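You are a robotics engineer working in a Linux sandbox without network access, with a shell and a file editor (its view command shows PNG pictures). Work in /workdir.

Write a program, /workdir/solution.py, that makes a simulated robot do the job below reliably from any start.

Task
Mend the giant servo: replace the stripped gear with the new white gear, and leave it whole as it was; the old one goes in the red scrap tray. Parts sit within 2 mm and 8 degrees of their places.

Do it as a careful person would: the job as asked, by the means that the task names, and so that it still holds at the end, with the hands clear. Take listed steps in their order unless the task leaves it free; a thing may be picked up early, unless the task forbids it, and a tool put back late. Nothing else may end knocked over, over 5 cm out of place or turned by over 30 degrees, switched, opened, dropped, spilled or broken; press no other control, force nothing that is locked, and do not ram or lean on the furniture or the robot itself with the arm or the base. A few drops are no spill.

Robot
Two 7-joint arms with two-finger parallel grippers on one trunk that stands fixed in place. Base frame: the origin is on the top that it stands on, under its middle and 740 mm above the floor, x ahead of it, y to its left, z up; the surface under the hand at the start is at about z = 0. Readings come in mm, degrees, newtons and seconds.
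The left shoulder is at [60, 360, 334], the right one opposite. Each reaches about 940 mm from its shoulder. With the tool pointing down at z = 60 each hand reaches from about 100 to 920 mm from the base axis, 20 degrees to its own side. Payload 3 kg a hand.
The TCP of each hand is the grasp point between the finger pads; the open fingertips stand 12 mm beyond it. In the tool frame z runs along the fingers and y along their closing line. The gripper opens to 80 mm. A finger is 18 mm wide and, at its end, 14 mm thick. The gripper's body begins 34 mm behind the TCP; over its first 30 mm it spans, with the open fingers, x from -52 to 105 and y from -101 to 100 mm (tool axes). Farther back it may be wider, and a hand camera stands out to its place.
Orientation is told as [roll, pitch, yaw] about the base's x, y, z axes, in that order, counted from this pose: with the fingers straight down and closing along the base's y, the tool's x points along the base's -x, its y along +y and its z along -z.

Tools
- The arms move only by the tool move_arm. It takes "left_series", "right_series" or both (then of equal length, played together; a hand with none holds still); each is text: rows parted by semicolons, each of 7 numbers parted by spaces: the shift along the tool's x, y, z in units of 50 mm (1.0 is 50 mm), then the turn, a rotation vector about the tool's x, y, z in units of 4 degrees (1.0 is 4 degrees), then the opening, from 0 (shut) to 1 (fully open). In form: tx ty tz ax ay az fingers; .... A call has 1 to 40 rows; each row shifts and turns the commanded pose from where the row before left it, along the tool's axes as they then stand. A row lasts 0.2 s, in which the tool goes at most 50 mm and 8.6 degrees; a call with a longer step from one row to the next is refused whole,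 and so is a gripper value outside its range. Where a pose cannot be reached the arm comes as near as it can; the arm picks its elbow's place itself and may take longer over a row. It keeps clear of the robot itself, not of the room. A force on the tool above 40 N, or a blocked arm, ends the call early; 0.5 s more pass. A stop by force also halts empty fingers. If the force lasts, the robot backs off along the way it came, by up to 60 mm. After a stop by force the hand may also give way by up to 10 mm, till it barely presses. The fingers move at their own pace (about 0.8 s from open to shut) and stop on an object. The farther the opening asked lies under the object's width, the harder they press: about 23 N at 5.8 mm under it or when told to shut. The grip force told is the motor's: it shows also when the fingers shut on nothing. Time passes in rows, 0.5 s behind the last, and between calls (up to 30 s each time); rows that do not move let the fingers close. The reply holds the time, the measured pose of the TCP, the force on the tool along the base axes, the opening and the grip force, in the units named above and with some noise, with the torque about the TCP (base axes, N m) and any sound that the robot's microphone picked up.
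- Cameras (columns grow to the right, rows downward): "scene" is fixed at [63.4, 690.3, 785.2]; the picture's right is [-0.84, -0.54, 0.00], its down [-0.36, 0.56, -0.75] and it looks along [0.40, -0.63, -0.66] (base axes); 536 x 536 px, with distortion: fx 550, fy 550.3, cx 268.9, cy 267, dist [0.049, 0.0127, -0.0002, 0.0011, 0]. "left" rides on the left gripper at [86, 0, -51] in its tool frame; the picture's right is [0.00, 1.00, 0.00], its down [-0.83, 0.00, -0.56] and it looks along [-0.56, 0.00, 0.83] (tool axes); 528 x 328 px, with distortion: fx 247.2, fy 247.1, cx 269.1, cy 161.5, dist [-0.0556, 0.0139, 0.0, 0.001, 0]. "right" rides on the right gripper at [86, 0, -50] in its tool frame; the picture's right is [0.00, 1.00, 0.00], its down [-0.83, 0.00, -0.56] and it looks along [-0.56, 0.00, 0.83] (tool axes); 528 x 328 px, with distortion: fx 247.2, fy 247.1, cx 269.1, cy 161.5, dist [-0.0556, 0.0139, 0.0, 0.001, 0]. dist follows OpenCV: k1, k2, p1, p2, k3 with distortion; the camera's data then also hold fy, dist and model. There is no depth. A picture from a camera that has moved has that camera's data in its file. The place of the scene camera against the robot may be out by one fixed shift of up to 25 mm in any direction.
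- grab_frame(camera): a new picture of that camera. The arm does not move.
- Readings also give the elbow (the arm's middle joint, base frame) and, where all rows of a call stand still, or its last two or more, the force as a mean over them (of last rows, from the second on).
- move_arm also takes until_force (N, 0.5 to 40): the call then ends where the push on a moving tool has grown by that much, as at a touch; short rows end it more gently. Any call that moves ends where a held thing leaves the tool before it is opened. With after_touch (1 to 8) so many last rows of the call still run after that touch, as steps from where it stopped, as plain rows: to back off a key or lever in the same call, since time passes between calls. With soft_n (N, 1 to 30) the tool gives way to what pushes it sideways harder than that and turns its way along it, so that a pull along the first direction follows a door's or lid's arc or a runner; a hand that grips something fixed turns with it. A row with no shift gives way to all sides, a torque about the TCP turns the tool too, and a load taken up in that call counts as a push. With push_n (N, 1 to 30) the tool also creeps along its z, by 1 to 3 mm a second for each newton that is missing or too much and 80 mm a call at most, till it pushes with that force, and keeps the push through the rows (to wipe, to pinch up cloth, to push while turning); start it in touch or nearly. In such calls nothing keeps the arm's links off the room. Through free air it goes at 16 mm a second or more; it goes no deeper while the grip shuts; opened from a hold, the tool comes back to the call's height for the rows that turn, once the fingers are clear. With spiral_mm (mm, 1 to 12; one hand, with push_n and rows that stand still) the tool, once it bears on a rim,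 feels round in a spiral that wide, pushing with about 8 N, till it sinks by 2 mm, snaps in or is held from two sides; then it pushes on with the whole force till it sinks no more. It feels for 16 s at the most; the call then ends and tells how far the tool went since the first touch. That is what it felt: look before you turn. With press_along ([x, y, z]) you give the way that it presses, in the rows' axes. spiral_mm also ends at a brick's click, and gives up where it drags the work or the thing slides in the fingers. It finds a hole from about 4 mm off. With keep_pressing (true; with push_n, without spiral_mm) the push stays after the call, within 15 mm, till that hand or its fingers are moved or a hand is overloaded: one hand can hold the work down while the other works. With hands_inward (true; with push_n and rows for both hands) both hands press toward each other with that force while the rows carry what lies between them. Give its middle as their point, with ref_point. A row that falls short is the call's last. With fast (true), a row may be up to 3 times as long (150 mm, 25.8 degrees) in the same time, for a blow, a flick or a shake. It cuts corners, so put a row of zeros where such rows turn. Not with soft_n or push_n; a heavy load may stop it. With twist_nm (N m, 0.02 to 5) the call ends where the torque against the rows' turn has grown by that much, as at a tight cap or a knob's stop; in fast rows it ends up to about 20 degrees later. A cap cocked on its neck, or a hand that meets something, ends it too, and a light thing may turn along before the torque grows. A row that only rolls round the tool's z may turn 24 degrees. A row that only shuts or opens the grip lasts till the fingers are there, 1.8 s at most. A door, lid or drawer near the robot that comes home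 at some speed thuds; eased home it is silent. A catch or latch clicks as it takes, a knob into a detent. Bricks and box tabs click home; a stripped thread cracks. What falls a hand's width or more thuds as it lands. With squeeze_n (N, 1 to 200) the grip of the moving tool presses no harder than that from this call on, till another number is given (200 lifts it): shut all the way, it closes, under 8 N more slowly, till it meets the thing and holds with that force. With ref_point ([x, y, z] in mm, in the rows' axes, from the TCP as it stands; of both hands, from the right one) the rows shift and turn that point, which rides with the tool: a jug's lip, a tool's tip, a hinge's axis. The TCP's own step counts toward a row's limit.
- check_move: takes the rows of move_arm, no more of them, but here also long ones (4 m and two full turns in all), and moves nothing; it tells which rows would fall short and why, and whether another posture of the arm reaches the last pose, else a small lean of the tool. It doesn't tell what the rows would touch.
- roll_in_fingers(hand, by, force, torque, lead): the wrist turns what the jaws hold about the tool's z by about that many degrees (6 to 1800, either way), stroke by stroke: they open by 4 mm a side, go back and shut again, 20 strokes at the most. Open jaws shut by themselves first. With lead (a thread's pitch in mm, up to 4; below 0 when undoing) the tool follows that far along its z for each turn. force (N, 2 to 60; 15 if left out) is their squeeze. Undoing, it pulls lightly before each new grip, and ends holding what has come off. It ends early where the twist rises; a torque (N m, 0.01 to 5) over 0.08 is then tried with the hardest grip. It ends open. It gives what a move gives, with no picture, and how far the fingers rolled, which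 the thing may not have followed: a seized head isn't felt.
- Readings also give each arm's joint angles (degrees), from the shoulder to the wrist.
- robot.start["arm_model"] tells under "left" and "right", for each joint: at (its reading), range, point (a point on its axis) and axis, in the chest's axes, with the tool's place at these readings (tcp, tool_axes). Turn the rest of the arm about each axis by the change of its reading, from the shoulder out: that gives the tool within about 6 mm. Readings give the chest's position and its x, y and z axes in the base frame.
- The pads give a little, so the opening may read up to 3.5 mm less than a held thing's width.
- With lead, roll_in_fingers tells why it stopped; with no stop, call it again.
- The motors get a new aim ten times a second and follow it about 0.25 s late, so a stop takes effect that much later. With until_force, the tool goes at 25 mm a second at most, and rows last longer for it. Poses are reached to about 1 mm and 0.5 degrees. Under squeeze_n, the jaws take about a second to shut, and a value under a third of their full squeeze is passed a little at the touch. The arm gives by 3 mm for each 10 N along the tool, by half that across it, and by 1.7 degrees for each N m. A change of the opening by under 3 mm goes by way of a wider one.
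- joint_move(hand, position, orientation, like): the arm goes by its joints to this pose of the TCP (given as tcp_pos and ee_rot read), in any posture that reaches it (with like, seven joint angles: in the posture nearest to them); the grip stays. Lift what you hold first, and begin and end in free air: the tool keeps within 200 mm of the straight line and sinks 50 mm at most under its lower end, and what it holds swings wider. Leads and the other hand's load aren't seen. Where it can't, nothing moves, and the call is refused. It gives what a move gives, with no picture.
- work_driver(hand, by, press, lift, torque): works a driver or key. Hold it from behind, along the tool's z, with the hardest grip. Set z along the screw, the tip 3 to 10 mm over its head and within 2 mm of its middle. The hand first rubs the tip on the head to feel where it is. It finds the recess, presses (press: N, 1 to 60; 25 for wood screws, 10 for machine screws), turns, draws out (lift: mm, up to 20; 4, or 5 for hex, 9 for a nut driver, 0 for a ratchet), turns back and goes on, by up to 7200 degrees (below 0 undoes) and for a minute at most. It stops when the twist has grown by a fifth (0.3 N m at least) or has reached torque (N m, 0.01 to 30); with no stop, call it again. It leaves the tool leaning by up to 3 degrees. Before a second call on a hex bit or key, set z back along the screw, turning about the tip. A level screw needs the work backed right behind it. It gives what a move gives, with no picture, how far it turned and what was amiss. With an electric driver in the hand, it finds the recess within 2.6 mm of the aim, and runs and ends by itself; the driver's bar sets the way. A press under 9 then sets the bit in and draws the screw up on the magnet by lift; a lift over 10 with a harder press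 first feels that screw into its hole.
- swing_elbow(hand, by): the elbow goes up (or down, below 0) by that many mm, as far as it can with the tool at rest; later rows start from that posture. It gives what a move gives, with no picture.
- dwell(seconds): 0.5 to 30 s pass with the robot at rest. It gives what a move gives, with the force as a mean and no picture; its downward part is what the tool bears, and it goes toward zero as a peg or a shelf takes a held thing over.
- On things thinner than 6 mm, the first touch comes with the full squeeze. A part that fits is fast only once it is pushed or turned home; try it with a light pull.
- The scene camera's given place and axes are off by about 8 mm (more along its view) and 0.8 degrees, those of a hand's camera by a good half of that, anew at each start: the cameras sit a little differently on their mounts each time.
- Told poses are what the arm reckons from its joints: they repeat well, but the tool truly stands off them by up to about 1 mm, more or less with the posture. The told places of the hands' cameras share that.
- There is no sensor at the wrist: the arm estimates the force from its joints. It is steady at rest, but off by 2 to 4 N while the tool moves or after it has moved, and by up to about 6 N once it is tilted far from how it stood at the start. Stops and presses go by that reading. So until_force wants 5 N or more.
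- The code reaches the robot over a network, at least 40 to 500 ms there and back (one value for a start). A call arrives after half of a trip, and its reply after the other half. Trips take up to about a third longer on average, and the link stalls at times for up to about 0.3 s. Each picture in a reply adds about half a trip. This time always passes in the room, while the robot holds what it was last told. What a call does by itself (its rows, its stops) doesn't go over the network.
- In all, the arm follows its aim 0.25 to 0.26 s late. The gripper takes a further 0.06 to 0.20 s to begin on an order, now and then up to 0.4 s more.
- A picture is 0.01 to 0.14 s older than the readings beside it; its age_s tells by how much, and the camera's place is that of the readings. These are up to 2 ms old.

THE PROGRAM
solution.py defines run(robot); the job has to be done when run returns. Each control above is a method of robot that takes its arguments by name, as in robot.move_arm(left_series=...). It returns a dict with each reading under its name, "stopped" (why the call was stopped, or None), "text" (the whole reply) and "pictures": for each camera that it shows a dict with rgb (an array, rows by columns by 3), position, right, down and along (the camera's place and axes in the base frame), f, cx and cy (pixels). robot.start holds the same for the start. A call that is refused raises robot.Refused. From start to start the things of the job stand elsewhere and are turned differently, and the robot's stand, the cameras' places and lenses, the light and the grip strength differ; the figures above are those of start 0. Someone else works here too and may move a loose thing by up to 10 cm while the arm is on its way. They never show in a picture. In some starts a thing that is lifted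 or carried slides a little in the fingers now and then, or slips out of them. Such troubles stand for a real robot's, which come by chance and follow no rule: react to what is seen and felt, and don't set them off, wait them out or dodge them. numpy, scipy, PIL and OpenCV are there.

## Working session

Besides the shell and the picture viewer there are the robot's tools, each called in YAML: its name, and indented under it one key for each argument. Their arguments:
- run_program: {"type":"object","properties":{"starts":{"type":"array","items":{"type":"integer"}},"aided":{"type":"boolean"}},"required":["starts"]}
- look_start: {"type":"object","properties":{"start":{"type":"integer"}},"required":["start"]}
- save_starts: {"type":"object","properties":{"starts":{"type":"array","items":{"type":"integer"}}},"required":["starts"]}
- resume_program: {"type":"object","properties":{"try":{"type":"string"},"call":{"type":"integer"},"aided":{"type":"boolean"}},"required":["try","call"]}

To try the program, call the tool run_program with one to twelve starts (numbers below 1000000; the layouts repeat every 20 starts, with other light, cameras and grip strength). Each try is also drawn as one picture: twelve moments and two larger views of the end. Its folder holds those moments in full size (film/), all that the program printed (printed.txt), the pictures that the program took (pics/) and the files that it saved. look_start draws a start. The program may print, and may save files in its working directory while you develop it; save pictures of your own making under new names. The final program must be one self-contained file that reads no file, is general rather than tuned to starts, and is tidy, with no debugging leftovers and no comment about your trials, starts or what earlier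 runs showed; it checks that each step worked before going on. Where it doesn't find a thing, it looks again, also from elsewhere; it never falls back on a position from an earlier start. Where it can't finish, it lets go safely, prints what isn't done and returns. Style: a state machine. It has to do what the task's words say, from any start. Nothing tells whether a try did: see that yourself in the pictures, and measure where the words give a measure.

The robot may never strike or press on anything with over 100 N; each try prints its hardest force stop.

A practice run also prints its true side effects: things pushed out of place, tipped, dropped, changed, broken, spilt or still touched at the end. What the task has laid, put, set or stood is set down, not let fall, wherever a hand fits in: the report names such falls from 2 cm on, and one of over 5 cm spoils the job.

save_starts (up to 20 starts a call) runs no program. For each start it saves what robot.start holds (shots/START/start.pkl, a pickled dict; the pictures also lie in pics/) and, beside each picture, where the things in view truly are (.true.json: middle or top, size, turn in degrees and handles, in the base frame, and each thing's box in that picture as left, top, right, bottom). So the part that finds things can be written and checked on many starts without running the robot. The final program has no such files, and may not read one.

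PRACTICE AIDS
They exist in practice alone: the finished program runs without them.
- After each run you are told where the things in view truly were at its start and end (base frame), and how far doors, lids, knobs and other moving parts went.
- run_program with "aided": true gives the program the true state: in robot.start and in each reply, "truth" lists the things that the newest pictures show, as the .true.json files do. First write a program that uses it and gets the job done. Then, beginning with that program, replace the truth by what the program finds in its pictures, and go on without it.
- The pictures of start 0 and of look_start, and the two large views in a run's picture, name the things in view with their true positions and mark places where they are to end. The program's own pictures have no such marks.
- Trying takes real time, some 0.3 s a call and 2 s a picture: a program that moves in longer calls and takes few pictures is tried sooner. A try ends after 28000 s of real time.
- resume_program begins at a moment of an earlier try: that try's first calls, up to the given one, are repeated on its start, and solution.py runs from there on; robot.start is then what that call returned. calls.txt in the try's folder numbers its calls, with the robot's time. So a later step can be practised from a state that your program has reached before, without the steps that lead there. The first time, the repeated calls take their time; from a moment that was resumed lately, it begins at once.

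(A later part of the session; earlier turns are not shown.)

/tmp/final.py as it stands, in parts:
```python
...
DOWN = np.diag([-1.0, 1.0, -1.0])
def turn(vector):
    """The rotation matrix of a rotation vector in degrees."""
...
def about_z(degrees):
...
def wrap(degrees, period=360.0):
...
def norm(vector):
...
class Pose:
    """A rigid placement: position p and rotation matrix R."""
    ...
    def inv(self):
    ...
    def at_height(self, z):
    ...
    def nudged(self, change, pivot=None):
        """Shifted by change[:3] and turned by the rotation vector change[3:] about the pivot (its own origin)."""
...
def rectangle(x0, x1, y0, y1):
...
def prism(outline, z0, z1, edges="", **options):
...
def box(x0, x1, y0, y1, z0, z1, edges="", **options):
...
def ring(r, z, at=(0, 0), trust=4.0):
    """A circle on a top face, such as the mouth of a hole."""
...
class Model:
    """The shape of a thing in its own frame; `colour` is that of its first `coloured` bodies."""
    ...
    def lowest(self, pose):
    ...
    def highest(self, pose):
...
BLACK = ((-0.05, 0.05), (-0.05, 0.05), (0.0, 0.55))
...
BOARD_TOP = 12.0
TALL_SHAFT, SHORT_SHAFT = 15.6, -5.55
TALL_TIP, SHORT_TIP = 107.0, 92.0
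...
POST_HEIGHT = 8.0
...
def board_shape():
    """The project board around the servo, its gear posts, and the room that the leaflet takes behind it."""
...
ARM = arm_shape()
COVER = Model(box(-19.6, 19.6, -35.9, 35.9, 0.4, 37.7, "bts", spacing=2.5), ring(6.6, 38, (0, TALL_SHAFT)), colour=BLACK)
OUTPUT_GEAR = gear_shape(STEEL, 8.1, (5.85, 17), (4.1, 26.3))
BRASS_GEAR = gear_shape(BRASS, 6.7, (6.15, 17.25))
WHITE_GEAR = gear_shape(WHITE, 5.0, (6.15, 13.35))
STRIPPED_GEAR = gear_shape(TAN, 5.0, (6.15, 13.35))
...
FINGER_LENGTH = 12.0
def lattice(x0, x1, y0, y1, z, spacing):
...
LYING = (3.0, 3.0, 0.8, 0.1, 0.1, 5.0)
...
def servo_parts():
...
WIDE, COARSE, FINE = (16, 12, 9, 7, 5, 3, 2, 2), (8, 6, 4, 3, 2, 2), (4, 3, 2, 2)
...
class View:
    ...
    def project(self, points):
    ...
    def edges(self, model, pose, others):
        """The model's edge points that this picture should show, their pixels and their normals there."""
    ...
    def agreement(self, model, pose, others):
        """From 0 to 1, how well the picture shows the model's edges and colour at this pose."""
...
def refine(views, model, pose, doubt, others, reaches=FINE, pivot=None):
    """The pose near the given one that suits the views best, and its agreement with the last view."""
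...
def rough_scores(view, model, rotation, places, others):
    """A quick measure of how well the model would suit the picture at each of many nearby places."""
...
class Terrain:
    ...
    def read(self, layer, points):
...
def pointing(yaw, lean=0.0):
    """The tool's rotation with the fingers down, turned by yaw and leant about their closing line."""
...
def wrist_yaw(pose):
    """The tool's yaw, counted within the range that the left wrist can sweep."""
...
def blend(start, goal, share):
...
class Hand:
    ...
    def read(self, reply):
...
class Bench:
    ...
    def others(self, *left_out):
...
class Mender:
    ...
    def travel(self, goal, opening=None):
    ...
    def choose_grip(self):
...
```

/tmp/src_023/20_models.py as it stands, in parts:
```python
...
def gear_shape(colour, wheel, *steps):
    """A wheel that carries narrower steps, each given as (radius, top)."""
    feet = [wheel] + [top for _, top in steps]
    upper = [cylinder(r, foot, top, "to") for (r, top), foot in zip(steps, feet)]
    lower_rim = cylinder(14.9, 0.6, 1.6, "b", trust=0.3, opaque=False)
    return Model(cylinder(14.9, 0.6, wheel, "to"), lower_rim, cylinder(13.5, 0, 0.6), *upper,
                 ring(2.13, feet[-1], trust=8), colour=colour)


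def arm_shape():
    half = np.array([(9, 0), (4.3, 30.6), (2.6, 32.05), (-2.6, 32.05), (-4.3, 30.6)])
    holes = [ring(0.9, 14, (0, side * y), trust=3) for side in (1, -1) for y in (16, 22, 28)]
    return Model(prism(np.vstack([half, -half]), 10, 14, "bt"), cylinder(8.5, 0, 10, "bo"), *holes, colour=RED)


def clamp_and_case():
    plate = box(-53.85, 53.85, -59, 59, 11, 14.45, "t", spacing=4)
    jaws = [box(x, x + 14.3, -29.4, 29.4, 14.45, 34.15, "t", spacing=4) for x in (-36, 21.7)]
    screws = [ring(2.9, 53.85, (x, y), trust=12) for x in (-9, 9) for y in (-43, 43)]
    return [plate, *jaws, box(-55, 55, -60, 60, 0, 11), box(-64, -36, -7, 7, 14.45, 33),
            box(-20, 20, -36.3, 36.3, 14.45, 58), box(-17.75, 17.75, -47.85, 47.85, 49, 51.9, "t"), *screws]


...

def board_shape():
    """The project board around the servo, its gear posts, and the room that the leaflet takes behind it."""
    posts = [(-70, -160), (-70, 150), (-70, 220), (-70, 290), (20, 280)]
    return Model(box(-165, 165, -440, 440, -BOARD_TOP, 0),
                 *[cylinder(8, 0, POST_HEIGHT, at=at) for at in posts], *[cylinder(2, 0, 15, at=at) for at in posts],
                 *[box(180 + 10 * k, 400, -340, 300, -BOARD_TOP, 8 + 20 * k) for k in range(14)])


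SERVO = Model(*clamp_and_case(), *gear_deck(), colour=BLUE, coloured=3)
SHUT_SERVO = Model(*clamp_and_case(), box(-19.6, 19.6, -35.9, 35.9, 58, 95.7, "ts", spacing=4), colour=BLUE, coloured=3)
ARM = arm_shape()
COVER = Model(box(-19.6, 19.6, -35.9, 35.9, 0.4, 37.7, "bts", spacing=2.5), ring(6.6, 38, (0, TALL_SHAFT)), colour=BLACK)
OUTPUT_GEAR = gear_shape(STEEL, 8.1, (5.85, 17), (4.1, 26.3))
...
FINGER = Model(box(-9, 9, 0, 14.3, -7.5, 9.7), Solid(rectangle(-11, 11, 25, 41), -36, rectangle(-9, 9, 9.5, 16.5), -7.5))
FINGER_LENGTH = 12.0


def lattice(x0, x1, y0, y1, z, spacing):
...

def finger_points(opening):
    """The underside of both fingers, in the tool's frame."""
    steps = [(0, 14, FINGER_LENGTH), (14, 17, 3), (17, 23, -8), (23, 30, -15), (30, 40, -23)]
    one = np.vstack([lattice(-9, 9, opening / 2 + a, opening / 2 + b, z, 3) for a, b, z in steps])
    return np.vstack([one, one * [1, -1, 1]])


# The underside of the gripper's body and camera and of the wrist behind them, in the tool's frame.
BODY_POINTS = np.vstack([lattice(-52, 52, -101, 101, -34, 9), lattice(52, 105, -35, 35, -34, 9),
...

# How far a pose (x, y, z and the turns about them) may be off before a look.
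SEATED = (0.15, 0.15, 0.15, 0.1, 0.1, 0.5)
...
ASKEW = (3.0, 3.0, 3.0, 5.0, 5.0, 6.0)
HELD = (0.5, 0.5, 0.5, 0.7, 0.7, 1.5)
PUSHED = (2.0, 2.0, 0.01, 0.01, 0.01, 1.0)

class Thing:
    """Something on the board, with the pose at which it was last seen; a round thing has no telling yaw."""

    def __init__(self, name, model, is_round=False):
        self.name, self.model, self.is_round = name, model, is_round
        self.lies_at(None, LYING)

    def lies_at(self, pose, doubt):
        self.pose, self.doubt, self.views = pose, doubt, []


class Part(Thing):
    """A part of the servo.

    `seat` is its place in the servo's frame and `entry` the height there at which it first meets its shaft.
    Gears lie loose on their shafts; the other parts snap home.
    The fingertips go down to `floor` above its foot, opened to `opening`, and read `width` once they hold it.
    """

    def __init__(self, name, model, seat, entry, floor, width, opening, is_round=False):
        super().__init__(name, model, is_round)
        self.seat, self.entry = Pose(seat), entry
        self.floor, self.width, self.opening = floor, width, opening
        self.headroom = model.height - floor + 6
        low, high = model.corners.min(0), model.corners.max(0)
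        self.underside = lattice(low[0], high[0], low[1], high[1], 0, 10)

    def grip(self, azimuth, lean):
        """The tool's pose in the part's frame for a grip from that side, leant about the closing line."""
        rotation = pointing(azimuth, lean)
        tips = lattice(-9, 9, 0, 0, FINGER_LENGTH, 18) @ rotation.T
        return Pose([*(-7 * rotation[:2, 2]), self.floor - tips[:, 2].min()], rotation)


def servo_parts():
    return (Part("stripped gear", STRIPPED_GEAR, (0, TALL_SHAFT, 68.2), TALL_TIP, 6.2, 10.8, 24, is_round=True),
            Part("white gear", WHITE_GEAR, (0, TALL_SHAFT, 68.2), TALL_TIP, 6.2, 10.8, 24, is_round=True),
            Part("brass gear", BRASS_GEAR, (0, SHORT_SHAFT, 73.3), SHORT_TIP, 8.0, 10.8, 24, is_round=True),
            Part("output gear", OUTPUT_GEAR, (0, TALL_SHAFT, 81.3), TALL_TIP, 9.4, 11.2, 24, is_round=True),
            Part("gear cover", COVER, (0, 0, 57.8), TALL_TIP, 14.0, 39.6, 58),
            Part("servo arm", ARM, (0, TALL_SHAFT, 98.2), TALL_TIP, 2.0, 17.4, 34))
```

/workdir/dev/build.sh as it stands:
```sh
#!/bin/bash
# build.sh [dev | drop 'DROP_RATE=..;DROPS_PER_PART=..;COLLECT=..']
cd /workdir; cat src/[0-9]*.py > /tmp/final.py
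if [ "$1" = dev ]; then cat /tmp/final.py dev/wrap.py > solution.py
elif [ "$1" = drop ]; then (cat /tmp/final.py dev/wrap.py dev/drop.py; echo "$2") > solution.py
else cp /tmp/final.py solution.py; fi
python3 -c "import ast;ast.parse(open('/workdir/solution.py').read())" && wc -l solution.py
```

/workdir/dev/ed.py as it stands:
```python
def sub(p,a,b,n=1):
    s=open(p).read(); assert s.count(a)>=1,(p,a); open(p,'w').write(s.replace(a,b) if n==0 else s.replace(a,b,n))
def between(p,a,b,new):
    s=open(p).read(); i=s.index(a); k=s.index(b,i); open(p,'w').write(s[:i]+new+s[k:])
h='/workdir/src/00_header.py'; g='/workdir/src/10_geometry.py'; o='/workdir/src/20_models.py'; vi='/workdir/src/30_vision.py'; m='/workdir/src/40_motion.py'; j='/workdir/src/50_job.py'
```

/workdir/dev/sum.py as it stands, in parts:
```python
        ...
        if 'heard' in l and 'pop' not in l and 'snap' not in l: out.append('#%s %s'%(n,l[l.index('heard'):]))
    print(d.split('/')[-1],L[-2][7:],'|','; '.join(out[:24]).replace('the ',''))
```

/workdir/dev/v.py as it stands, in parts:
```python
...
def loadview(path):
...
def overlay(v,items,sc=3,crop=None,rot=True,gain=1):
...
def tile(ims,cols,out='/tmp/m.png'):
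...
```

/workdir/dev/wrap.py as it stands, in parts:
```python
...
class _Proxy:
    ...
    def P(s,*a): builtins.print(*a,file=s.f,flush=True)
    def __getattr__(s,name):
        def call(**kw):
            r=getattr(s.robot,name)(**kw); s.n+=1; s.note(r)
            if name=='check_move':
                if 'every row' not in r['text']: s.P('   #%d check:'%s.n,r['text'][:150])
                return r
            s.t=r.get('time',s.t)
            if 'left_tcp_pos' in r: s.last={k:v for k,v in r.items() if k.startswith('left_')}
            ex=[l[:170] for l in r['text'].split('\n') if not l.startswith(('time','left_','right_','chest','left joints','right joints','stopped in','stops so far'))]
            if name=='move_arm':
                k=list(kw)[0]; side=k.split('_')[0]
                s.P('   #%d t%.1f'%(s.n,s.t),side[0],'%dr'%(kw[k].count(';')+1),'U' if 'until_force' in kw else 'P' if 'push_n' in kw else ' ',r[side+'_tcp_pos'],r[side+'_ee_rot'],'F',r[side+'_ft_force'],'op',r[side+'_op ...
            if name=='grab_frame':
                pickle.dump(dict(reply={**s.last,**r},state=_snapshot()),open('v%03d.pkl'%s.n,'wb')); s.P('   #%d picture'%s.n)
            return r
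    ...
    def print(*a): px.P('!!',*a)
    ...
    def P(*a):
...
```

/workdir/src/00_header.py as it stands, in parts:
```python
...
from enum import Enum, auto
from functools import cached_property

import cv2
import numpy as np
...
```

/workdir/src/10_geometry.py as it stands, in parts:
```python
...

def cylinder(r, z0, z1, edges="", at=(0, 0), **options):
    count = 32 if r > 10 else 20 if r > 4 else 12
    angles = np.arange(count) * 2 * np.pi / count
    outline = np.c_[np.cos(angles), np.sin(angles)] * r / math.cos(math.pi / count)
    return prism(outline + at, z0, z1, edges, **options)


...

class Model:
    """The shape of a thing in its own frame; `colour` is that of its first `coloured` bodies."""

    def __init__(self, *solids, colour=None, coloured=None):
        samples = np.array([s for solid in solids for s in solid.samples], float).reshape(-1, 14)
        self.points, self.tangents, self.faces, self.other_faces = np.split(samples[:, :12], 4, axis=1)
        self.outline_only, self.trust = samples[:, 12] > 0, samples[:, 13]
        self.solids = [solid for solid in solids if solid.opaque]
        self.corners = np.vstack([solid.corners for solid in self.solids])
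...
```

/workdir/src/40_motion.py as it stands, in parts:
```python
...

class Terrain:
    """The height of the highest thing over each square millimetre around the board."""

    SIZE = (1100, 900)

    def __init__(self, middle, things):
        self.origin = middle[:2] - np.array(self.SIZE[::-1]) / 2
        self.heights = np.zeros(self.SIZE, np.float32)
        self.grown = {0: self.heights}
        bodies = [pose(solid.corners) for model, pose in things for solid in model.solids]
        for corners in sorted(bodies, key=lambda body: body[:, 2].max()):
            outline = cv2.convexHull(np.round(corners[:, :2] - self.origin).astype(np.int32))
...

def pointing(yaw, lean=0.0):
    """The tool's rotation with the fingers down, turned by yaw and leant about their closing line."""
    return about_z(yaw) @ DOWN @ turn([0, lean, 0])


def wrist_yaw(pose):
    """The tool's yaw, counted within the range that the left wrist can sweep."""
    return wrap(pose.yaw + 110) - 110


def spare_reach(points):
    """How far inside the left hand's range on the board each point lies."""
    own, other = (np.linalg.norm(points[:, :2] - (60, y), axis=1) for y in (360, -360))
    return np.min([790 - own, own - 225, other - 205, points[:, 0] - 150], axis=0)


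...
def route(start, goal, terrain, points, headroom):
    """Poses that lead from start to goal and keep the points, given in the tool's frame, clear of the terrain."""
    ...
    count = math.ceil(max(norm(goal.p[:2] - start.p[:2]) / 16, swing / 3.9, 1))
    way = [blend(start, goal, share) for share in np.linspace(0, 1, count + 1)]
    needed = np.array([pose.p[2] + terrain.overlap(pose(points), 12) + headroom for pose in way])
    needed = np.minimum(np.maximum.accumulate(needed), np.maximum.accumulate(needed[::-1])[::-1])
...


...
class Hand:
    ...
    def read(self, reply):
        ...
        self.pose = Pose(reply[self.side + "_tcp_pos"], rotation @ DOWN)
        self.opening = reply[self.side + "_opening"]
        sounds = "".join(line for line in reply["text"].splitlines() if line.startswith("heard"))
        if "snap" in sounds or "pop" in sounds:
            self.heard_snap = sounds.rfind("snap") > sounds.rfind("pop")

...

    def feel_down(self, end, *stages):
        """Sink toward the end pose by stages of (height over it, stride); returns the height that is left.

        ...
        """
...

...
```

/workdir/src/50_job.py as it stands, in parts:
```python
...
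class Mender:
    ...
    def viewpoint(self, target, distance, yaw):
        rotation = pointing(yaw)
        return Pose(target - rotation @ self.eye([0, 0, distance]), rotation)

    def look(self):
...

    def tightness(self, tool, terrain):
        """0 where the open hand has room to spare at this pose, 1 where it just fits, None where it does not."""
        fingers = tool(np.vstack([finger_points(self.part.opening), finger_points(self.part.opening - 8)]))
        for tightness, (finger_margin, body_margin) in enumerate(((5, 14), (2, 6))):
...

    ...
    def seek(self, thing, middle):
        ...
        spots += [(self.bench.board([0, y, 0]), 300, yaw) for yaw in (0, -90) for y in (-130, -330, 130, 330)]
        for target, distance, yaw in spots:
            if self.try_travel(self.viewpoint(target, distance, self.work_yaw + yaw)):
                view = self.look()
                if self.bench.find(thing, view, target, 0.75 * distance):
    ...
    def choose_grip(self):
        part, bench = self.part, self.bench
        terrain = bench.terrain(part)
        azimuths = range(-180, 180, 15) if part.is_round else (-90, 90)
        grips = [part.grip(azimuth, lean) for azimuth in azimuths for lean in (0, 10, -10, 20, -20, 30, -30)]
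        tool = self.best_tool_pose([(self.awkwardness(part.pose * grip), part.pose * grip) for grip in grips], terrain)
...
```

```bash
cd /workdir; cat > /tmp/e.py <<'E'
exec(open('/workdir/dev/ed.py').read())
sub(m,'''class Terrain:''','''SHOULDER = np.array([60.0, 360.0])


class Terrain:''')
sub(m,'''    own, other = (np.linalg.norm(points[:, :2] - (60, y), axis=1) for y in (360, -360))
    return np.min([790 - own, own - 225, other - 205, points[:, 0] - 150], axis=0)
''','''    own, other = (np.linalg.norm(points[:, :2] - SHOULDER * (1, side), axis=1) for side in (1, -1))
    return np.min([790 - own, own - 240, other - 205, points[:, 0] - 150], axis=0)


def uncramped(tool):
    """The pose, shifted away from the shoulder if the elbow would else swing out toward the wall beside the bench."""
    away = tool([0, 0, -207])[:2] - SHOULDER
    return Pose(tool.p + np.r_[away * max(0.0, 295 / norm(away) - 1), 0], tool.R)
''')
sub(m,'''    way = [blend(start, goal, share) for share in np.linspace(0, 1, count + 1)]
''','''    way = [start, *(uncramped(blend(start, goal, k / count)) for k in range(1, count)), goal]
''')
sub(m,'''        self.opening = reply[self.side + "_opening"]
''','''        self.opening = reply[self.side + "_opening"]
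        self.drift = abs(reply[self.side + "_joint angles"][2])
''')
sub(m,'''    def feel_down(self, end, *stages):''','''    def straighten(self):
        """Take the plain posture with the elbow up, from which the arm drifts over many moves."""
        x, y = self.pose.p[:2] - SHOULDER
        bearing, yaw = -math.degrees(math.atan2(y, x)), wrist_yaw(self.pose)
        self.read(self.robot.joint_move(hand=self.side, position=self.pose.p.tolist(), orientation=[0, 0, wrap(yaw)],
                                        like=[bearing, -20, 0, 150, 0, 50, bearing + yaw]))
        self.aim = self.pose

    def feel_down(self, end, *stages):''')
sub(j,'''        return Pose(target - rotation @ self.eye([0, 0, distance]), rotation)
''','''        return uncramped(Pose(target - rotation @ self.eye([0, 0, distance]), rotation))
''')
sub(j,'''    def tightness(self, tool, terrain):
        """0 where the open hand has room to spare at this pose, 1 where it just fits, None where it does not."""
''','''    def mind_posture(self):
        """Straighten the arm in the free air over the servo before its elbow can stray."""
        if self.hand.drift > (35 if self.hold is None else 70):
            self.travel(uncramped(Pose(self.bench.servo.pose([0, 0, 230]), pointing(self.work_yaw))))
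            self.hand.straighten()

    def tightness(self, tool, terrain):
        """0 where the open hand has room to spare at this pose, 1 where it just fits, None where it does not."""
        if norm(uncramped(tool).p - tool.p) > 5:
            return None
''')
sub(j,'''        for target, distance, yaw in spots:
''','''        for target, distance, yaw in spots:
            self.mind_posture()
''')
sub(j,'''        part, bench = self.part, self.bench
        self.choose_grip()
        if part in bench.stack:''','''        part, bench = self.part, self.bench
        self.mind_posture()
        self.choose_grip()
        if part in bench.stack:''')
E
python3 /tmp/e.py
python3 - <<'E'
s=open('/workdir/dev/wrap.py').read()
s=s.replace("""r[side+'_grasp_force'],('STOP""","""r[side+'_grasp_force'],'ey%d q%d'%(r[side+'_elbow'][1],r[side+'_joint angles'][2]),('STOP""")
s=s.replace("""            if name=='grab_frame':""","""            if name=='joint_move': s.P('   #%d t%.1f straighten'%(s.n,s.t),r['left_tcp_pos'],r['left_joint angles'],ex or '')
            if name=='grab_frame':""")
open('/workdir/dev/wrap.py','w').write(s)
s=open('/workdir/dev/sum.py').read()
s=s.replace("""    print(d.split""","""    T='\\n'.join(L); ey=[int(x) for x in re.findall(r' l \\d+r.* ey(-?\\d+)',T)] or [0]; q=[abs(int(x)) for x in re.findall(r' l \\d+r.* q(-?\\d+)',T)] or [0]
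    out.insert(0,'elbow<%d q3<%d resets %d'%(max(ey),max(q),T.count('straighten')))
    if 'leant' in T: out.insert(0,'LEANT')
    print(d.split""")
open('/workdir/dev/sum.py','w').write(s)
E
dev/build.sh dev; cat dev/layouts.py; python3 dev/layouts.py | head -24
```

```text
1400 solution.py
exec(open('/workdir/dev/v.py').read())
import json
def layout(s):
    T={}
    for f in glob.glob('/workdir/shots/%d/pics/*.true.json'%s):
        d=json.load(open(f))
        for t in (d if isinstance(d,list) else d.get('things',d.get('truth'))):
            if 'centre' in t: T[t['name']]=t
    return T
def bench_of(s):
    T=layout(s); b=Bench(); S=T['clamped giant servo']['centre']; b.board=Pose([S[0],S[1],12]); b.move_servo(b.board); b.white.pose=Pose([S[0]-70,S[1]-160,20])
    t=T['red scrap tray']; b.tray.pose=Pose([*t['centre'][:2],12],about_z(t['yaw']+90)); return b
if __name__=='__main__':
  for s in range(20):
    try: b=bench_of(s)
    except KeyError as e: print(s,'missing',e); continue
    out=[]
    for part in b.stack[:0:-1]:
        c,p=b.parking_spots(part)[0]; part.pose=Pose(p); out.append('%s %.1f r%d'%((p[:2]-b.board.p[:2]).astype(int),c,spare_reach(p[None])[0]))
    print(s,b.board.p[:2].astype(int),'tray',(b.tray.pose.p[:2]-b.board.p[:2]).astype(int),'|',*out)
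0 [357 190] tray [  20 -165] | [ -60 -260] 2.2 r147 [ 60 180] 2.2 r117 [  20 -300] 2.5 r198 [ 40 340] 2.9 r137
1 [307  90] tray [  31 -180] | [  40 -320] 2.7 r110 [ 80 160] 3.6 r105 [100 260] 4.6 r107 [ 100 -280] 4.5 r139
2 missing 'red scrap tray'
3 [357 140] tray [  30 -280] | [ 60 180] 2.2 r119 [  40 -140] 3.7 r247 [ -80 -240] 2.1 r127 [ 40 340] 2.9 r117
4 [357  40] tray [   9 -117] | [ 40 180] 1.5 r124 [   0 -260] 2.2 r123 [  80 -220] 3.4 r131 [-100 -100] 3.4 r107
5 [357 140] tray [  32 -156] | [ -40 -260] 2.2 r146 [ 60 180] 2.2 r119 [  40 -260] 2.2 r203 [-100 -220] 2.7 r107
6 [307  40] tray [ -85 -251] | [  40 -180] 1.5 r156 [ 60 160] 2.8 r106 [  40 -280] 2.7 r106 [ -20 -180] 3.6 r111
7 [307 140] tray [ -22 -242] | [  40 -140] 2.6 r197 [  40 -360] 4.2 r114 [100 160] 3.6 r112 [ 100 -180] 3.7 r257
8 missing 'red scrap tray'
9 missing 'red scrap tray'
10 [357 190] tray [  15 -190] | [ 60 180] 2.2 r117 [   0 -320] 2.7 r170 [ -80 -260] 2.4 r127 [ 40 340] 2.9 r137
11 [357  40] tray [  48 -120] | [ 40 180] 1.5 r124 [   0 -260] 2.2 r123 [  80 -220] 3.4 r131 [-100 -100] 3.4 r107
12 missing 'clamped giant servo'
13 [357 140] tray [  30 -280] | [ 60 180] 2.2 r119 [  40 -140] 3.7 r247 [ -80 -240] 2.1 r127 [ 40 340] 2.9 r117
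14 [357 190] tray [ -64 -254] | [  40 -180] 1.5 r245 [ 60 180] 2.2 r117 [  40 -300] 2.5 r211 [ 40 340] 2.9 r137
15 [307  90] tray [ -76 -250] | [  40 -180] 1.5 r189 [  60 -300] 3.2 r136 [ 80 160] 3.3 r105 [ 100 -140] 3.8 r252
16 [357  40] tray [-113 -244] | [  20 -180] 1.5 r180 [ 40 180] 1.5 r124 [   0 -280] 2.3 r115 [  80 -220] 3.3 r131
17 [357 140] tray [ -97 -254] | [  20 -180] 1.5 r227 [ 60 180] 2.2 r119 [  20 -280] 2.3 r180 [ -20 -340] 2.8 r114
18 missing 'red scrap tray'
19 [357 190] tray [  29 -148] | [ -40 -240] 2.0 r167 [ 60 180] 2.2 r117 [  40 -280] 2.4 r226 [-100 -280] 2.7 r107
```

```bash
cd /workdir; cat > dev/landed.py <<'E'
# the pictures taken after each injected drop, with the true landing
exec(open('/workdir/dev/v.py').read())
import re
TRUE={'servo':'clamped giant servo','servo arm':'red servo arm','scrap tray':'red scrap tray'}
def landings(*runs):
    out=[]
    for d in sorted(sum([glob.glob('/workdir/runs/%s*'%r) for r in runs],[])):
        name=None
        for l in open(d+'/log.txt'):
            m=re.match(r'!! DROP (.*) row',l)
            if m: name=m.group(1); pics=[]
            m=re.match(r'\s+#(\d+) picture',l)
            if m and name: pics.append(d+'/v%03d.pkl'%int(m.group(1)))
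            if l.startswith('!! LANDED') and name:
                vs=[loadview(p) for p in pics]
                T=[t for v in vs for t in v.truth or [] if t['name']==TRUE.get(name,name) and 'centre' in t]
                if T: out.append((name,vs,T[-1]))
                name=None
    return out
def crop(v,c,size=60,sc=4,items=()):
    im=overlay(v,list(items),sc,rot=False,gain=1.5); x,y=(v.project(np.array(c,float))*sc).astype(int); h=size*sc//2
    im=np.pad(im,((h,h),(h,h),(0,0))); x=int(np.clip(x,0,im.shape[1]-2*h)); y=int(np.clip(y,0,im.shape[0]-2*h))
    return np.ascontiguousarray(im[y:y+2*h,x:x+2*h][::-1,::-1])
if __name__=='__main__':
    ims=[]
    for name,vs,T in landings(*sys.argv[1:]):
        if T['tilt']>5:
            print(name,T['centre'],T['tilt'],[v.name for v in vs])
            size=150 if 'cover' in name else 75
            ims+=[cv2.resize(crop(v,T['centre'],size),(220,220),interpolation=cv2.INTER_AREA) for v in (vs+vs[-1:]*2)[:3]]
    tile(ims,6)
E
python3 dev/landed.py 024
```

```text
output gear [337.0, 198.0, 22.0] 121 ['024_start41/v085', '024_start41/v088', '024_start41/v091']
brass gear [479.0, 113.0, 9.0] 173 ['024_start41/v104', '024_start41/v107', '024_start41/v110']
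stripped gear [354.0, -3.0, 21.0] 137 ['024_start41/v123', '024_start41/v126', '024_start41/v129']
gear cover [391.0, -69.0, 31.0] 180 ['024_start42/v069', '024_start42/v072', '024_start42/v075']
gear cover [227.0, -10.0, 31.0] 180 ['024_start44/v069', '024_start44/v072', '024_start44/v075']
stripped gear [364.0, -78.0, 23.0] 180 ['024_start44/v145', '024_start44/v148', '024_start44/v151']
white gear [292.0, -48.0, 19.0] 180 ['024_start44/v171', '024_start44/v174', '024_start44/v177']
gear cover [357.0, -17.0, 46.0] 20 ['024_start50/v075', '024_start50/v078', '024_start50/v081']
```

View /tmp/m.png

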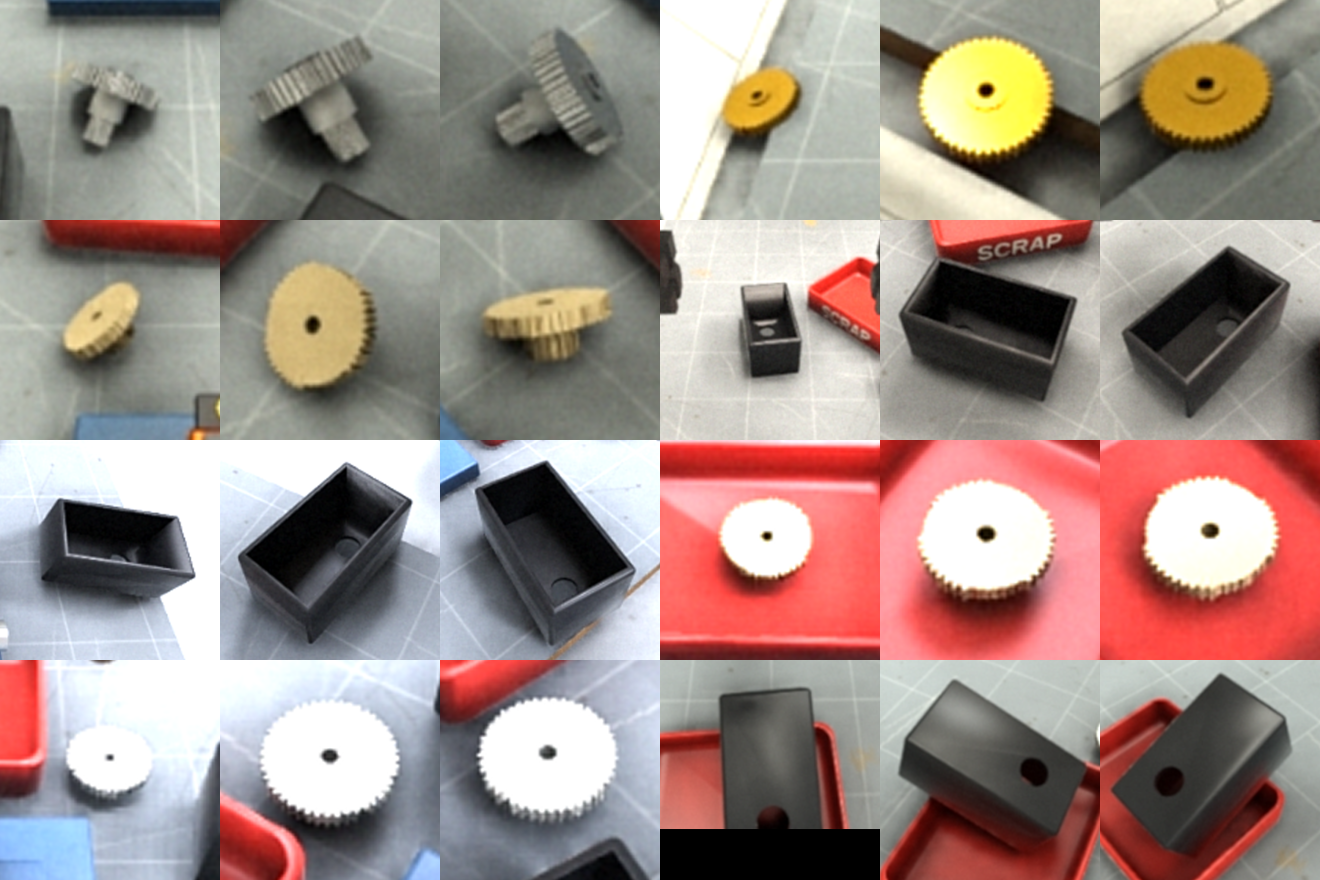

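```bash
cd /workdir; cat > /tmp/e.py <<'E'
exec(open('/workdir/dev/ed.py').read())
between(g,'def cylinder(','class Model:','''def circle(r, at=(0, 0)):
    count = 32 if r > 10 else 20 if r > 4 else 12
    angles = np.arange(count) * 2 * np.pi / count
    return np.c_[np.cos(angles), np.sin(angles)] * r / math.cos(math.pi / count) + at


def cylinder(r, z0, z1, edges="", at=(0, 0), **options):
    return prism(circle(r, at), z0, z1, edges, **options)


def mark(outline, z, facing=1, trust=4.0):
    """A line, such as the mouth of a hole, on a face that looks up (1) or down (-1)."""
    line = prism(outline, z - 0.02, z, "t", trust=trust, opaque=False)
    for sample in line.samples:
        sample[6:12] = [0, 0, facing] * 2
    return line


''')
sub(o,'''    return Model(cylinder(14.9, 0.6, wheel, "to"), lower_rim, cylinder(13.5, 0, 0.6), *upper,
                 ring(2.13, feet[-1], trust=8), colour=colour)''','''    marks = [mark(circle(2.13), feet[-1], trust=8), mark(circle(2.13), 0, -1), mark(circle(14.9), 0.3, -1, 0.7)]
    return Model(cylinder(14.9, 0.6, wheel, "to"), lower_rim, cylinder(13.5, 0, 0.6), *upper, *marks, colour=colour)''')
sub(o,'ring(0.9, 14, (0, side * y), trust=3)','mark(circle(0.9, (0, side * y)), 14, trust=3)')
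sub(o,'ring(2.9, 53.85, (x, y), trust=12)','mark(circle(2.9, (x, y)), 53.85, trust=12)')
sub(o,'''COVER = Model(box(-19.6, 19.6, -35.9, 35.9, 0.4, 37.7, "bts", spacing=2.5), ring(6.6, 38, (0, TALL_SHAFT)), colour=BLACK)''',
'''COVER = Model(box(-19.6, 19.6, -35.9, 35.9, 0.4, 37.7, "bts", spacing=2.5), mark(circle(6.6, (0, TALL_SHAFT)), 38),
              mark(rectangle(-16.8, 16.8, -33.1, 33.1), 0.3, -1, 1.0), colour=BLACK)''')
E
python3 /tmp/e.py
cat > /tmp/id.py <<'E'
__name__='x'
exec(open('/workdir/dev/landed.py').read())
from scipy.spatial.transform import Rotation
def identify(model, views, middle, others, is_round, N):
    reach=model.radius*0.45
    centres=np.vstack([lattice(-reach,reach,-reach,reach,z,reach/3) for z in np.linspace(-reach,reach,7)])+middle
    ranked=[]
    for rotation in Rotation.random(N,random_state=0).as_matrix():
        places=centres-rotation@model.centre
        scores=sum(rough_scores(view,model,rotation,places,others) for view in views)
        ranked.append((scores.max(),Pose(places[scores.argmax()],rotation)))
    ranked.sort(key=lambda e:-e[0]); t=time.time()
    out=[]
    def fit(pose,reaches):
        pose,_=refine(views,model,pose,(5,5,5,15,15,15),others,reaches,pose(model.centre))
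        return pose,np.mean([v.agreement(model,pose,others) for v in views])
    out=[fit(p,COARSE) for _,p in ranked[:12]]
    return out,time.time()-t
rng=np.random.default_rng(1)
for name,vs,T in landings('024'):
    model=MODELS[name]; vs=vs[:3]; t=time.time()
    sig=model.radius/12
    for v in vs: v.__dict__['edge_maps']=[cv2.GaussianBlur(e,(0,0),sig) for e in v.edge_maps]
    out,t2=identify(model,vs,np.array(T['centre'])+rng.uniform(-1,1,3)*model.radius*0.25,others(vs[-1],name),'gear c' not in name and 'arm' not in name,250 if 'gear c' not in name and 'arm' not in name else 600)
    k=int(np.argmax([a for _,a in out])); p=out[k][0]
    print('%-13s true %3d | got %3d ag %.2f rank %d dc %s | %s  %.0fs+%.0fs'%(name,T['tilt'],p.tilt,out[k][1],k,np.round(p(model.centre)-T['centre']),' '.join('%d:%.2f'%(q.tilt,a) for q,a in sorted(out,key=lambda e:-e[1])[1:7]),time.time()-t-t2,t2),flush=True)
E
python3 /tmp/id.py; nproc
```

```text
gear cover    true   0 | got   0 ag 0.76 rank 2 dc [-0.  0. -0.] | 91:0.60 92:0.55 91:0.55 177:0.50 90:0.38 11:0.38  6s+1s
output gear   true 121 | got 133 ag 0.47 rank 1 dc [-0. -6. -9.] | 134:0.47 133:0.47 176:0.45 166:0.45 158:0.44 126:0.44  3s+1s
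brass gear    true 173 | got 172 ag 0.78 rank 0 dc [-0. -0. -0.] | 172:0.78 171:0.78 170:0.78 172:0.78 173:0.78 172:0.78  3s+0s
stripped gear true 137 | got 136 ag 0.77 rank 9 dc [-0. -0.  0.] | 136:0.77 136:0.77 136:0.77 136:0.77 136:0.77 136:0.77  2s+0s
white gear    true   0 | got   0 ag 0.78 rank 9 dc [ 0.  1. -0.] | 173:0.71 174:0.71 173:0.71 174:0.71 175:0.71 172:0.71  3s+0s
white gear    true   0 | got   0 ag 0.81 rank 10 dc [ 1.  0. -0.] | 177:0.72 177:0.72 176:0.71 177:0.71 179:0.71 175:0.71  2s+0s
servo arm     true   0 | got 163 ag 0.56 rank 1 dc [-1. -1.  8.] | 143:0.50 142:0.50 111:0.49 162:0.49 153:0.49 159:0.47  6s+0s
gear cover    true 180 | got 179 ag 0.70 rank 3 dc [-0.  0.  1.] | 91:0.68 91:0.68 89:0.65 89:0.65 89:0.65 0:0.60  5s+1s
output gear   true   0 | got   0 ag 0.76 rank 10 dc [-1. -1.  0.] | 0:0.75 0:0.75 0:0.75 156:0.58 131:0.55 137:0.54  2s+0s
servo arm     true   0 | got 161 ag 0.56 rank 1 dc [ 0. -1.  7.] | 158:0.52 163:0.49 112:0.49 149:0.48 127:0.47 163:0.46  5s+0s
gear cover    true 180 | got 179 ag 0.66 rank 3 dc [-0. -0. -1.] | 177:0.62 93:0.61 93:0.61 61:0.53 61:0.50 95:0.48  5s+1s
brass gear    true   0 | got   0 ag 0.84 rank 0 dc [-0.  1.  1.] | 0:0.84 0:0.84 0:0.84 0:0.83 15:0.66 16:0.65  2s+0s
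stripped gear true 180 | got 178 ag 0.82 rank 1 dc [ 0. -1. -0.] | 178:0.82 178:0.82 176:0.82 177:0.81 178:0.81 177:0.81  2s+0s
white gear    true 180 | got 176 ag 0.79 rank 0 dc [ 0. -0. -0.] | 175:0.79 175:0.79 175:0.79 175:0.79 175:0.79 176:0.79  2s+0s
servo arm     true   0 | got 179 ag 0.64 rank 7 dc [ 0.  1. 10.] | 160:0.54 157:0.49 146:0.48 155:0.48 112:0.47 172:0.47  6s+0s
gear cover    true  20 | got  19 ag 0.75 rank 9 dc [0. 1. 0.] | 90:0.66 90:0.65 20:0.57 20:0.57 4:0.45 113:0.40  6s+1s
2
```

```bash
cd /workdir; cat > /tmp/id.py <<'E'
__name__='x'
exec(open('/workdir/dev/landed.py').read())
RESTS={'gear cover':[(0,0,0),(0,90,0),(0,180,0),(90,0,0)],'servo arm':[(0,0,0),(0,90,0),(0,180,0)],'output gear':[(0,0,0),(0,121,0),(0,180,0)],'brass gear':[(0,0,0),(0,130,0),(0,180,0)],'white gear':[(0,0,0),(0,137,0),(0,180,0)],'stripped gear':[(0,0,0),(0,137,0),(0,180,0)]}
def identify(name, views, middle, others, N):
    model=MODELS[name]
    reach=model.radius*0.45
    centres=np.vstack([lattice(-reach,reach,-reach,reach,z,reach/3) for z in np.linspace(-reach,reach,7)])+middle
    def rough(rotation):
        places=centres-rotation@model.centre
        places[:,2]=np.maximum(places[:,2],(BOARD_TOP if name!='brass gear' else -2)-model.lowest(Pose(R=rotation)))
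        scores=sum(rough_scores(view,model,rotation,places,others) for view in views)
        return scores.max(),Pose(places[scores.argmax()],rotation)
    def fit(pose,reaches=COARSE):
        pose,_=refine(views,model,pose,(5,5,5,15,15,15),others,reaches,pose(model.centre))
        ag=np.array([v.agreement(model,pose,others) for v in views]); n=np.array([len(v.edges(model,pose,others)[0]) for v in views])
        return (ag-0.35)@n,pose,ag.mean()
    groups=[([about_z(yaw)@turn(rest) for yaw in range(0,360,12)],3) for rest in RESTS[name]]+[(Rotation.random(N,random_state=0).as_matrix(),8)]
    out=[]
    for rotations,keep in groups:
        out+=[fit(p) for _,p in sorted(map(rough,rotations),key=lambda e:-e[0])[:keep]]
    best=max(out,key=lambda e:e[0])[1]
    out+=[fit(best*Pose().nudged([0,0,0,0,a,0],model.centre).nudged([0,0,0,0,0,b],model.centre),FINE) for a in (0,90,180,270) for b in (0,180)]
    return out
rng=np.random.default_rng(1); ims=[]
for name,vs,T in landings(*sys.argv[1:]):
    model=MODELS[name]; vs=vs[:3]; t=time.time()
    sig=model.radius/12
    for v in vs: v.__dict__['edge_maps']=[cv2.GaussianBlur(e,(0,0),sig) for e in v.edge_maps]
    oth=others(vs[-1],name)
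    out=identify(name,vs,np.array(T['centre'])+rng.uniform(-1,1,3)*model.radius*0.25,oth,300)
    k=int(np.argmax([e[0] for e in out])); s,p,a=out[k]
    alt=[e for e in sorted(out,key=lambda e:-e[0]) if abs(e[1].tilt-p.tilt)>8]
    print('%-13s true %3d | got %3d ev %.0f ag %.2f rank %d dc %s | %s  %.0fs'%(name,T['tilt'],p.tilt,s,a,k,np.round(p(model.centre)-T['centre']),' '.join('%d:%.0f/%.2f'%(q.tilt,s,a) for s,q,a in alt[:3]),time.time()-t),flush=True)
    if name=='output gear' and T['tilt']>5: ims+=[crop(v,T['centre'],70,6,[(model,p,oth)]) for v in vs]
tile(ims,3)
E
python3 /tmp/id.py 024
```

```text
gear cover    true   0 | got   0 ev 227 ag 0.76 rank 20 dc [-0.  0. -0.] | 91:157/0.61 91:156/0.60 91:155/0.60  6s
output gear   true 121 | got 121 ev 101 ag 0.73 rank 9 dc [0. 0. 0.] | 105:36/0.45 63:35/0.47 63:35/0.47  6s
brass gear    true 173 | got 172 ev 129 ag 0.78 rank 15 dc [-0. -0. -0.] | 137:72/0.59 133:69/0.59 132:64/0.57  5s
stripped gear true 137 | got 136 ev 129 ag 0.77 rank 17 dc [-0. -0.  0.] | 157:79/0.62 157:79/0.62 157:77/0.62  5s
white gear    true   0 | got   0 ev 119 ag 0.79 rank 2 dc [ 0.  1. -0.] | 174:103/0.71 173:103/0.71 173:102/0.71  4s
white gear    true   0 | got   0 ev 126 ag 0.81 rank 2 dc [ 1.  0. -0.] | 177:105/0.72 177:105/0.72 178:99/0.70  4s
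servo arm     true   0 | got   0 ev 190 ag 0.69 rank 2 dc [-1. -1.  0.] | 179:106/0.64 179:106/0.64 179:106/0.63  5s
gear cover    true 180 | got 179 ev 297 ag 0.70 rank 20 dc [-0.  0.  1.] | 89:223/0.65 89:223/0.65 89:219/0.65  5s
output gear   true   0 | got   0 ev 142 ag 0.76 rank 12 dc [-1. -1.  0.] | 9:101/0.63 8:101/0.63 125:58/0.54  4s
servo arm     true   0 | got   0 ev 240 ag 0.78 rank 0 dc [ 1. -0. -0.] | 179:129/0.70 179:129/0.70 179:128/0.69  4s
gear cover    true 180 | got 179 ev 260 ag 0.66 rank 20 dc [-0. -0. -1.] | 93:222/0.61 93:222/0.61 93:222/0.61  5s
brass gear    true   0 | got   0 ev 139 ag 0.84 rank 1 dc [-0.  1.  1.] | 166:92/0.66 166:91/0.65 166:91/0.65  4s
stripped gear true 180 | got 177 ev 133 ag 0.82 rank 16 dc [ 0. -1. -0.] | 143:67/0.59 137:66/0.58 17:11/0.40  4s
white gear    true 180 | got 176 ev 125 ag 0.79 rank 17 dc [ 0. -0. -0.] | 9:28/0.45 9:27/0.45 9:27/0.45  4s
servo arm     true   0 | got   0 ev 185 ag 0.68 rank 0 dc [-0.  2. -0.] | 179:109/0.64 178:109/0.64 179:109/0.64  4s
gear cover    true  20 | got  19 ev 173 ag 0.75 rank 16 dc [0. 1. 0.] | 90:154/0.66 90:151/0.66 90:146/0.65  5s
```

View /tmp/m.png

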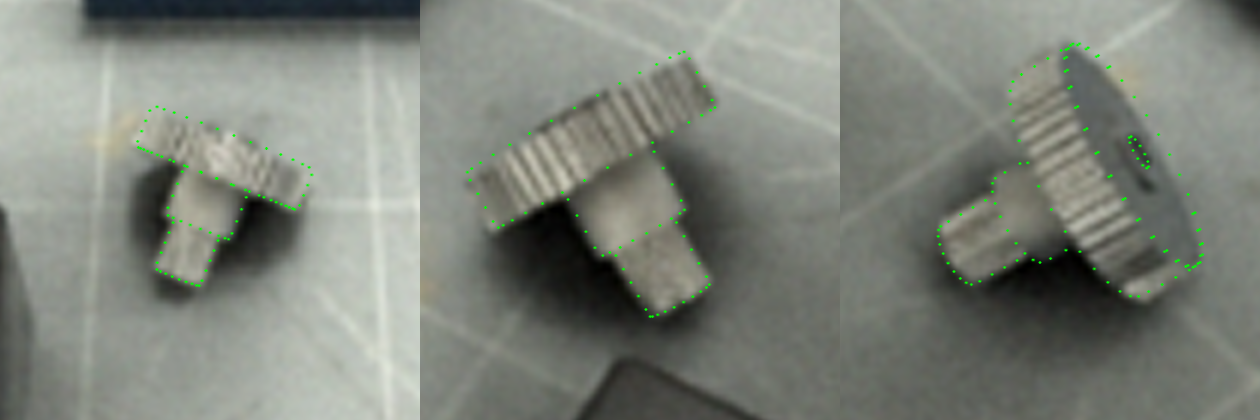

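```bash
cd /workdir; cat > /tmp/e.py <<'E'
exec(open('/workdir/dev/ed.py').read())
# ---- geometry
sub(h,'from functools import cached_property\n','from functools import cached_property\nfrom typing import NamedTuple\n')
# ---- models
between(o,'def board_shape():','SERVO = Model','''def board_shape():
    """The project board around the servo, its gear posts, the leaflet behind it and the walls of the corner."""
    posts = [(-70, -160), (-70, 150), (-70, 220), (-70, 290), (20, 280)]
    return Model(box(-165, 165, -440, 440, -BOARD_TOP, 0),
                 *[cylinder(8, 0, POST_HEIGHT, at=at) for at in posts], *[cylinder(2, 0, 15, at=at) for at in posts],
                 *[box(180 + 10 * k, 400, -340, 300, -BOARD_TOP, 8 + 20 * k) for k in range(14)],
                 box(385, 500, -700, 700, 0, 600), box(-500, 500, 610, 700, 0, 600))


''')
between(o,'# The underside of the gripper','# How far a pose','''def disc(r, z, spacing):
    points = lattice(-r, r, -r, r, z, spacing)
    return points[np.hypot(points[:, 0], points[:, 1]) < r + spacing / 2]


# The underside of the gripper's body and camera and of the wrist behind them, in the tool's frame.
BODY_POINTS = np.vstack([lattice(-52, 52, -101, 101, -34, 9), lattice(52, 105, -35, 35, -34, 9),
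                         disc(110, -130, 20), disc(135, -175, 20)])

''')
sub(o,'''HELD = (''','''TUMBLED = (5.0, 5.0, 5.0, 15.0, 15.0, 15.0)
HELD = (''')
between(o,'class Thing:','def servo_parts','''class Thing:
    """Something on the board, with the pose at which it was last seen; a round thing has no telling yaw."""

    def __init__(self, name, model, is_round=False):
        self.name, self.model, self.is_round = name, model, is_round
        self.lies_at(None, LYING)

    def lies_at(self, pose, doubt):
        self.pose, self.doubt, self.views = pose, doubt, []


class Grip(NamedTuple):
    """The tool's pose in a part's frame, the opening that it comes with and the width that it then holds."""

    pose: Pose
    opening: float
    width: float
    for_tipping: bool = False


class Part(Thing):
    """A part of the servo.

    `seat` is its place in the servo's frame and `entry` the height there at which it first meets its shaft.
    Gears lie loose on their shafts; the other parts snap home.
    Upright, it is gripped where it is `width` wide, with the fingertips down to `floor` above its foot.
    `rests` are the turns after which it lies still when it has toppled. It is then tipped back about one of its
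    `axles`, level lines through it given as (azimuth, height, length).
    """

    def __init__(self, name, model, seat, entry, floor, width, rests, axles, is_round=False):
        super().__init__(name, model, is_round)
        self.seat, self.entry = Pose(seat), entry
        self.floor, self.width, self.rests, self.axles = floor, width, [(0, 0, 0), *rests], axles
        self.headroom = model.height - floor + 6
        low, high = model.corners.min(0), model.corners.max(0)
        self.outside = np.vstack([lattice(low[0], high[0], low[1], high[1], z, 10) for z in (0, model.height)])

    def attitudes(self, rest):
        """Rotations in which the part may lie on that face."""
        same_all_round = self.is_round and rest[1] % 180 == 0
        return [about_z(yaw) @ turn(rest) for yaw in range(0, 1 if same_all_round else 360, 12)]

    def upright_grips(self):
        opening = self.width + (13 if self.is_round else 17.5)
        for azimuth in range(-180, 180, 15) if self.is_round else (-90, 90):
            for lean in (0, 10, -10, 20, -20, 30, -30):
                rotation = pointing(azimuth, lean)
                yield Grip(Pose([*(-7 * rotation[:2, 2]), self.floor + tip_depth(rotation)], rotation), opening, self.width)

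    def tipping_grips(self):
        """Grips at the ends of the axles that now lie most nearly level."""
        lines = [self.pose.R @ about_z(azimuth)[:, 1] for azimuth, _, _ in self.axles]
        level = min(abs(line[2]) for line in lines) + 0.08
        low, high = self.model.lowest(self.pose), self.model.highest(self.pose)
        for line, (_, height, length) in zip(lines, self.axles):
            yaw = math.degrees(math.atan2(-line[0], line[1]))
            for side, lean in product((0, 180), TIPPING_LEANS) if abs(line[2]) < level else ():
                rotation = pointing(yaw + side, lean)
                tool = Pose(self.pose([0, 0, height]) - 6 * rotation[:, 2], rotation)
                tool = tool.at_height(max(tool.p[2], low + 1.2 + tip_depth(rotation), high - 20))
                yield Grip(self.pose.inv() * tool, min(length + 14, 80), length, True)


def gear(name, model, seat, entry, floor, width, side_tilt, wheel_middle):
    rests = [(0, 90, 0), (0, side_tilt, 0), (0, 180, 0)]
    axles = [(azimuth, wheel_middle, 29) for azimuth in range(0, 180, 6)]
    return Part(name, model, seat, entry, floor, width, rests, axles, is_round=True)


''')
s=open(o).read(); s=s[:s.index('def servo_parts')]+'''def servo_parts():
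    return (gear("stripped gear", STRIPPED_GEAR, (0, TALL_SHAFT, 68.2), TALL_TIP, 6.2, 10.8, 137, 2.5),
            gear("white gear", WHITE_GEAR, (0, TALL_SHAFT, 68.2), TALL_TIP, 6.2, 10.8, 137, 2.5),
            gear("brass gear", BRASS_GEAR, (0, SHORT_SHAFT, 73.3), SHORT_TIP, 8.0, 10.8, 130, 4.0),
            gear("output gear", OUTPUT_GEAR, (0, TALL_SHAFT, 81.3), TALL_TIP, 9.4, 11.2, 121, 4.7),
            Part("gear cover", COVER, (0, 0, 57.8), TALL_TIP, 14.0, 39.6,
                 [(0, 90, 0), (0, 180, 0), (90, 0, 0)], [(0, 19, 72), (90, 19, 39.6)]),
            Part("servo arm", ARM, (0, TALL_SHAFT, 98.2), TALL_TIP, 2.0, 17.4, [(0, 90, 0), (0, 180, 0)], [(0, 12, 63)]))


'''
open(o,'w').write(s)
sub(h,'from typing','from itertools import product\nfrom typing')
sub(o,'''FINGER_LENGTH = 12.0
''','''FINGER_LENGTH = 12.0
TIPPING_LEANS = (-25, -21, -15, -8, 0, 10, 20, 30, 37, 42, 46, 50)  # the camera is what limits the lean below 0
''')
sub(o,'''def finger_points(opening):''','''def pointing(yaw, lean=0.0):
    """The tool's rotation with the fingers down, turned by yaw and leant about their closing line."""
    return about_z(yaw) @ DOWN @ turn([0, lean, 0])


def tip_depth(rotation):
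    """How far the lowest corner of the fingertips lies under the TCP."""
    return 9 * abs(rotation[2, 0]) - FINGER_LENGTH * rotation[2, 2]


def finger_points(opening):''')
between(m,'def pointing(','def wrist_yaw','')
sub(m,'SIZE = (1100, 900)','SIZE = (1300, 900)')
E
python3 /tmp/e.py; python3 - <<'E'
exec(open('/workdir/dev/v.py').read())
for lean in (-25,46): 
    R=pointing(-90,lean); print(lean,(BODY_POINTS@R.T)[:,2].min(), (np.array([105,0,-34])@R.T),tip_depth(R))
E
```

```text
-25 -13.560452723527343 [ -0.   109.53 -13.56] 14.679257800106093
46 -13.787285022003953 [-0.   48.48 99.15] 14.809958648555828
```

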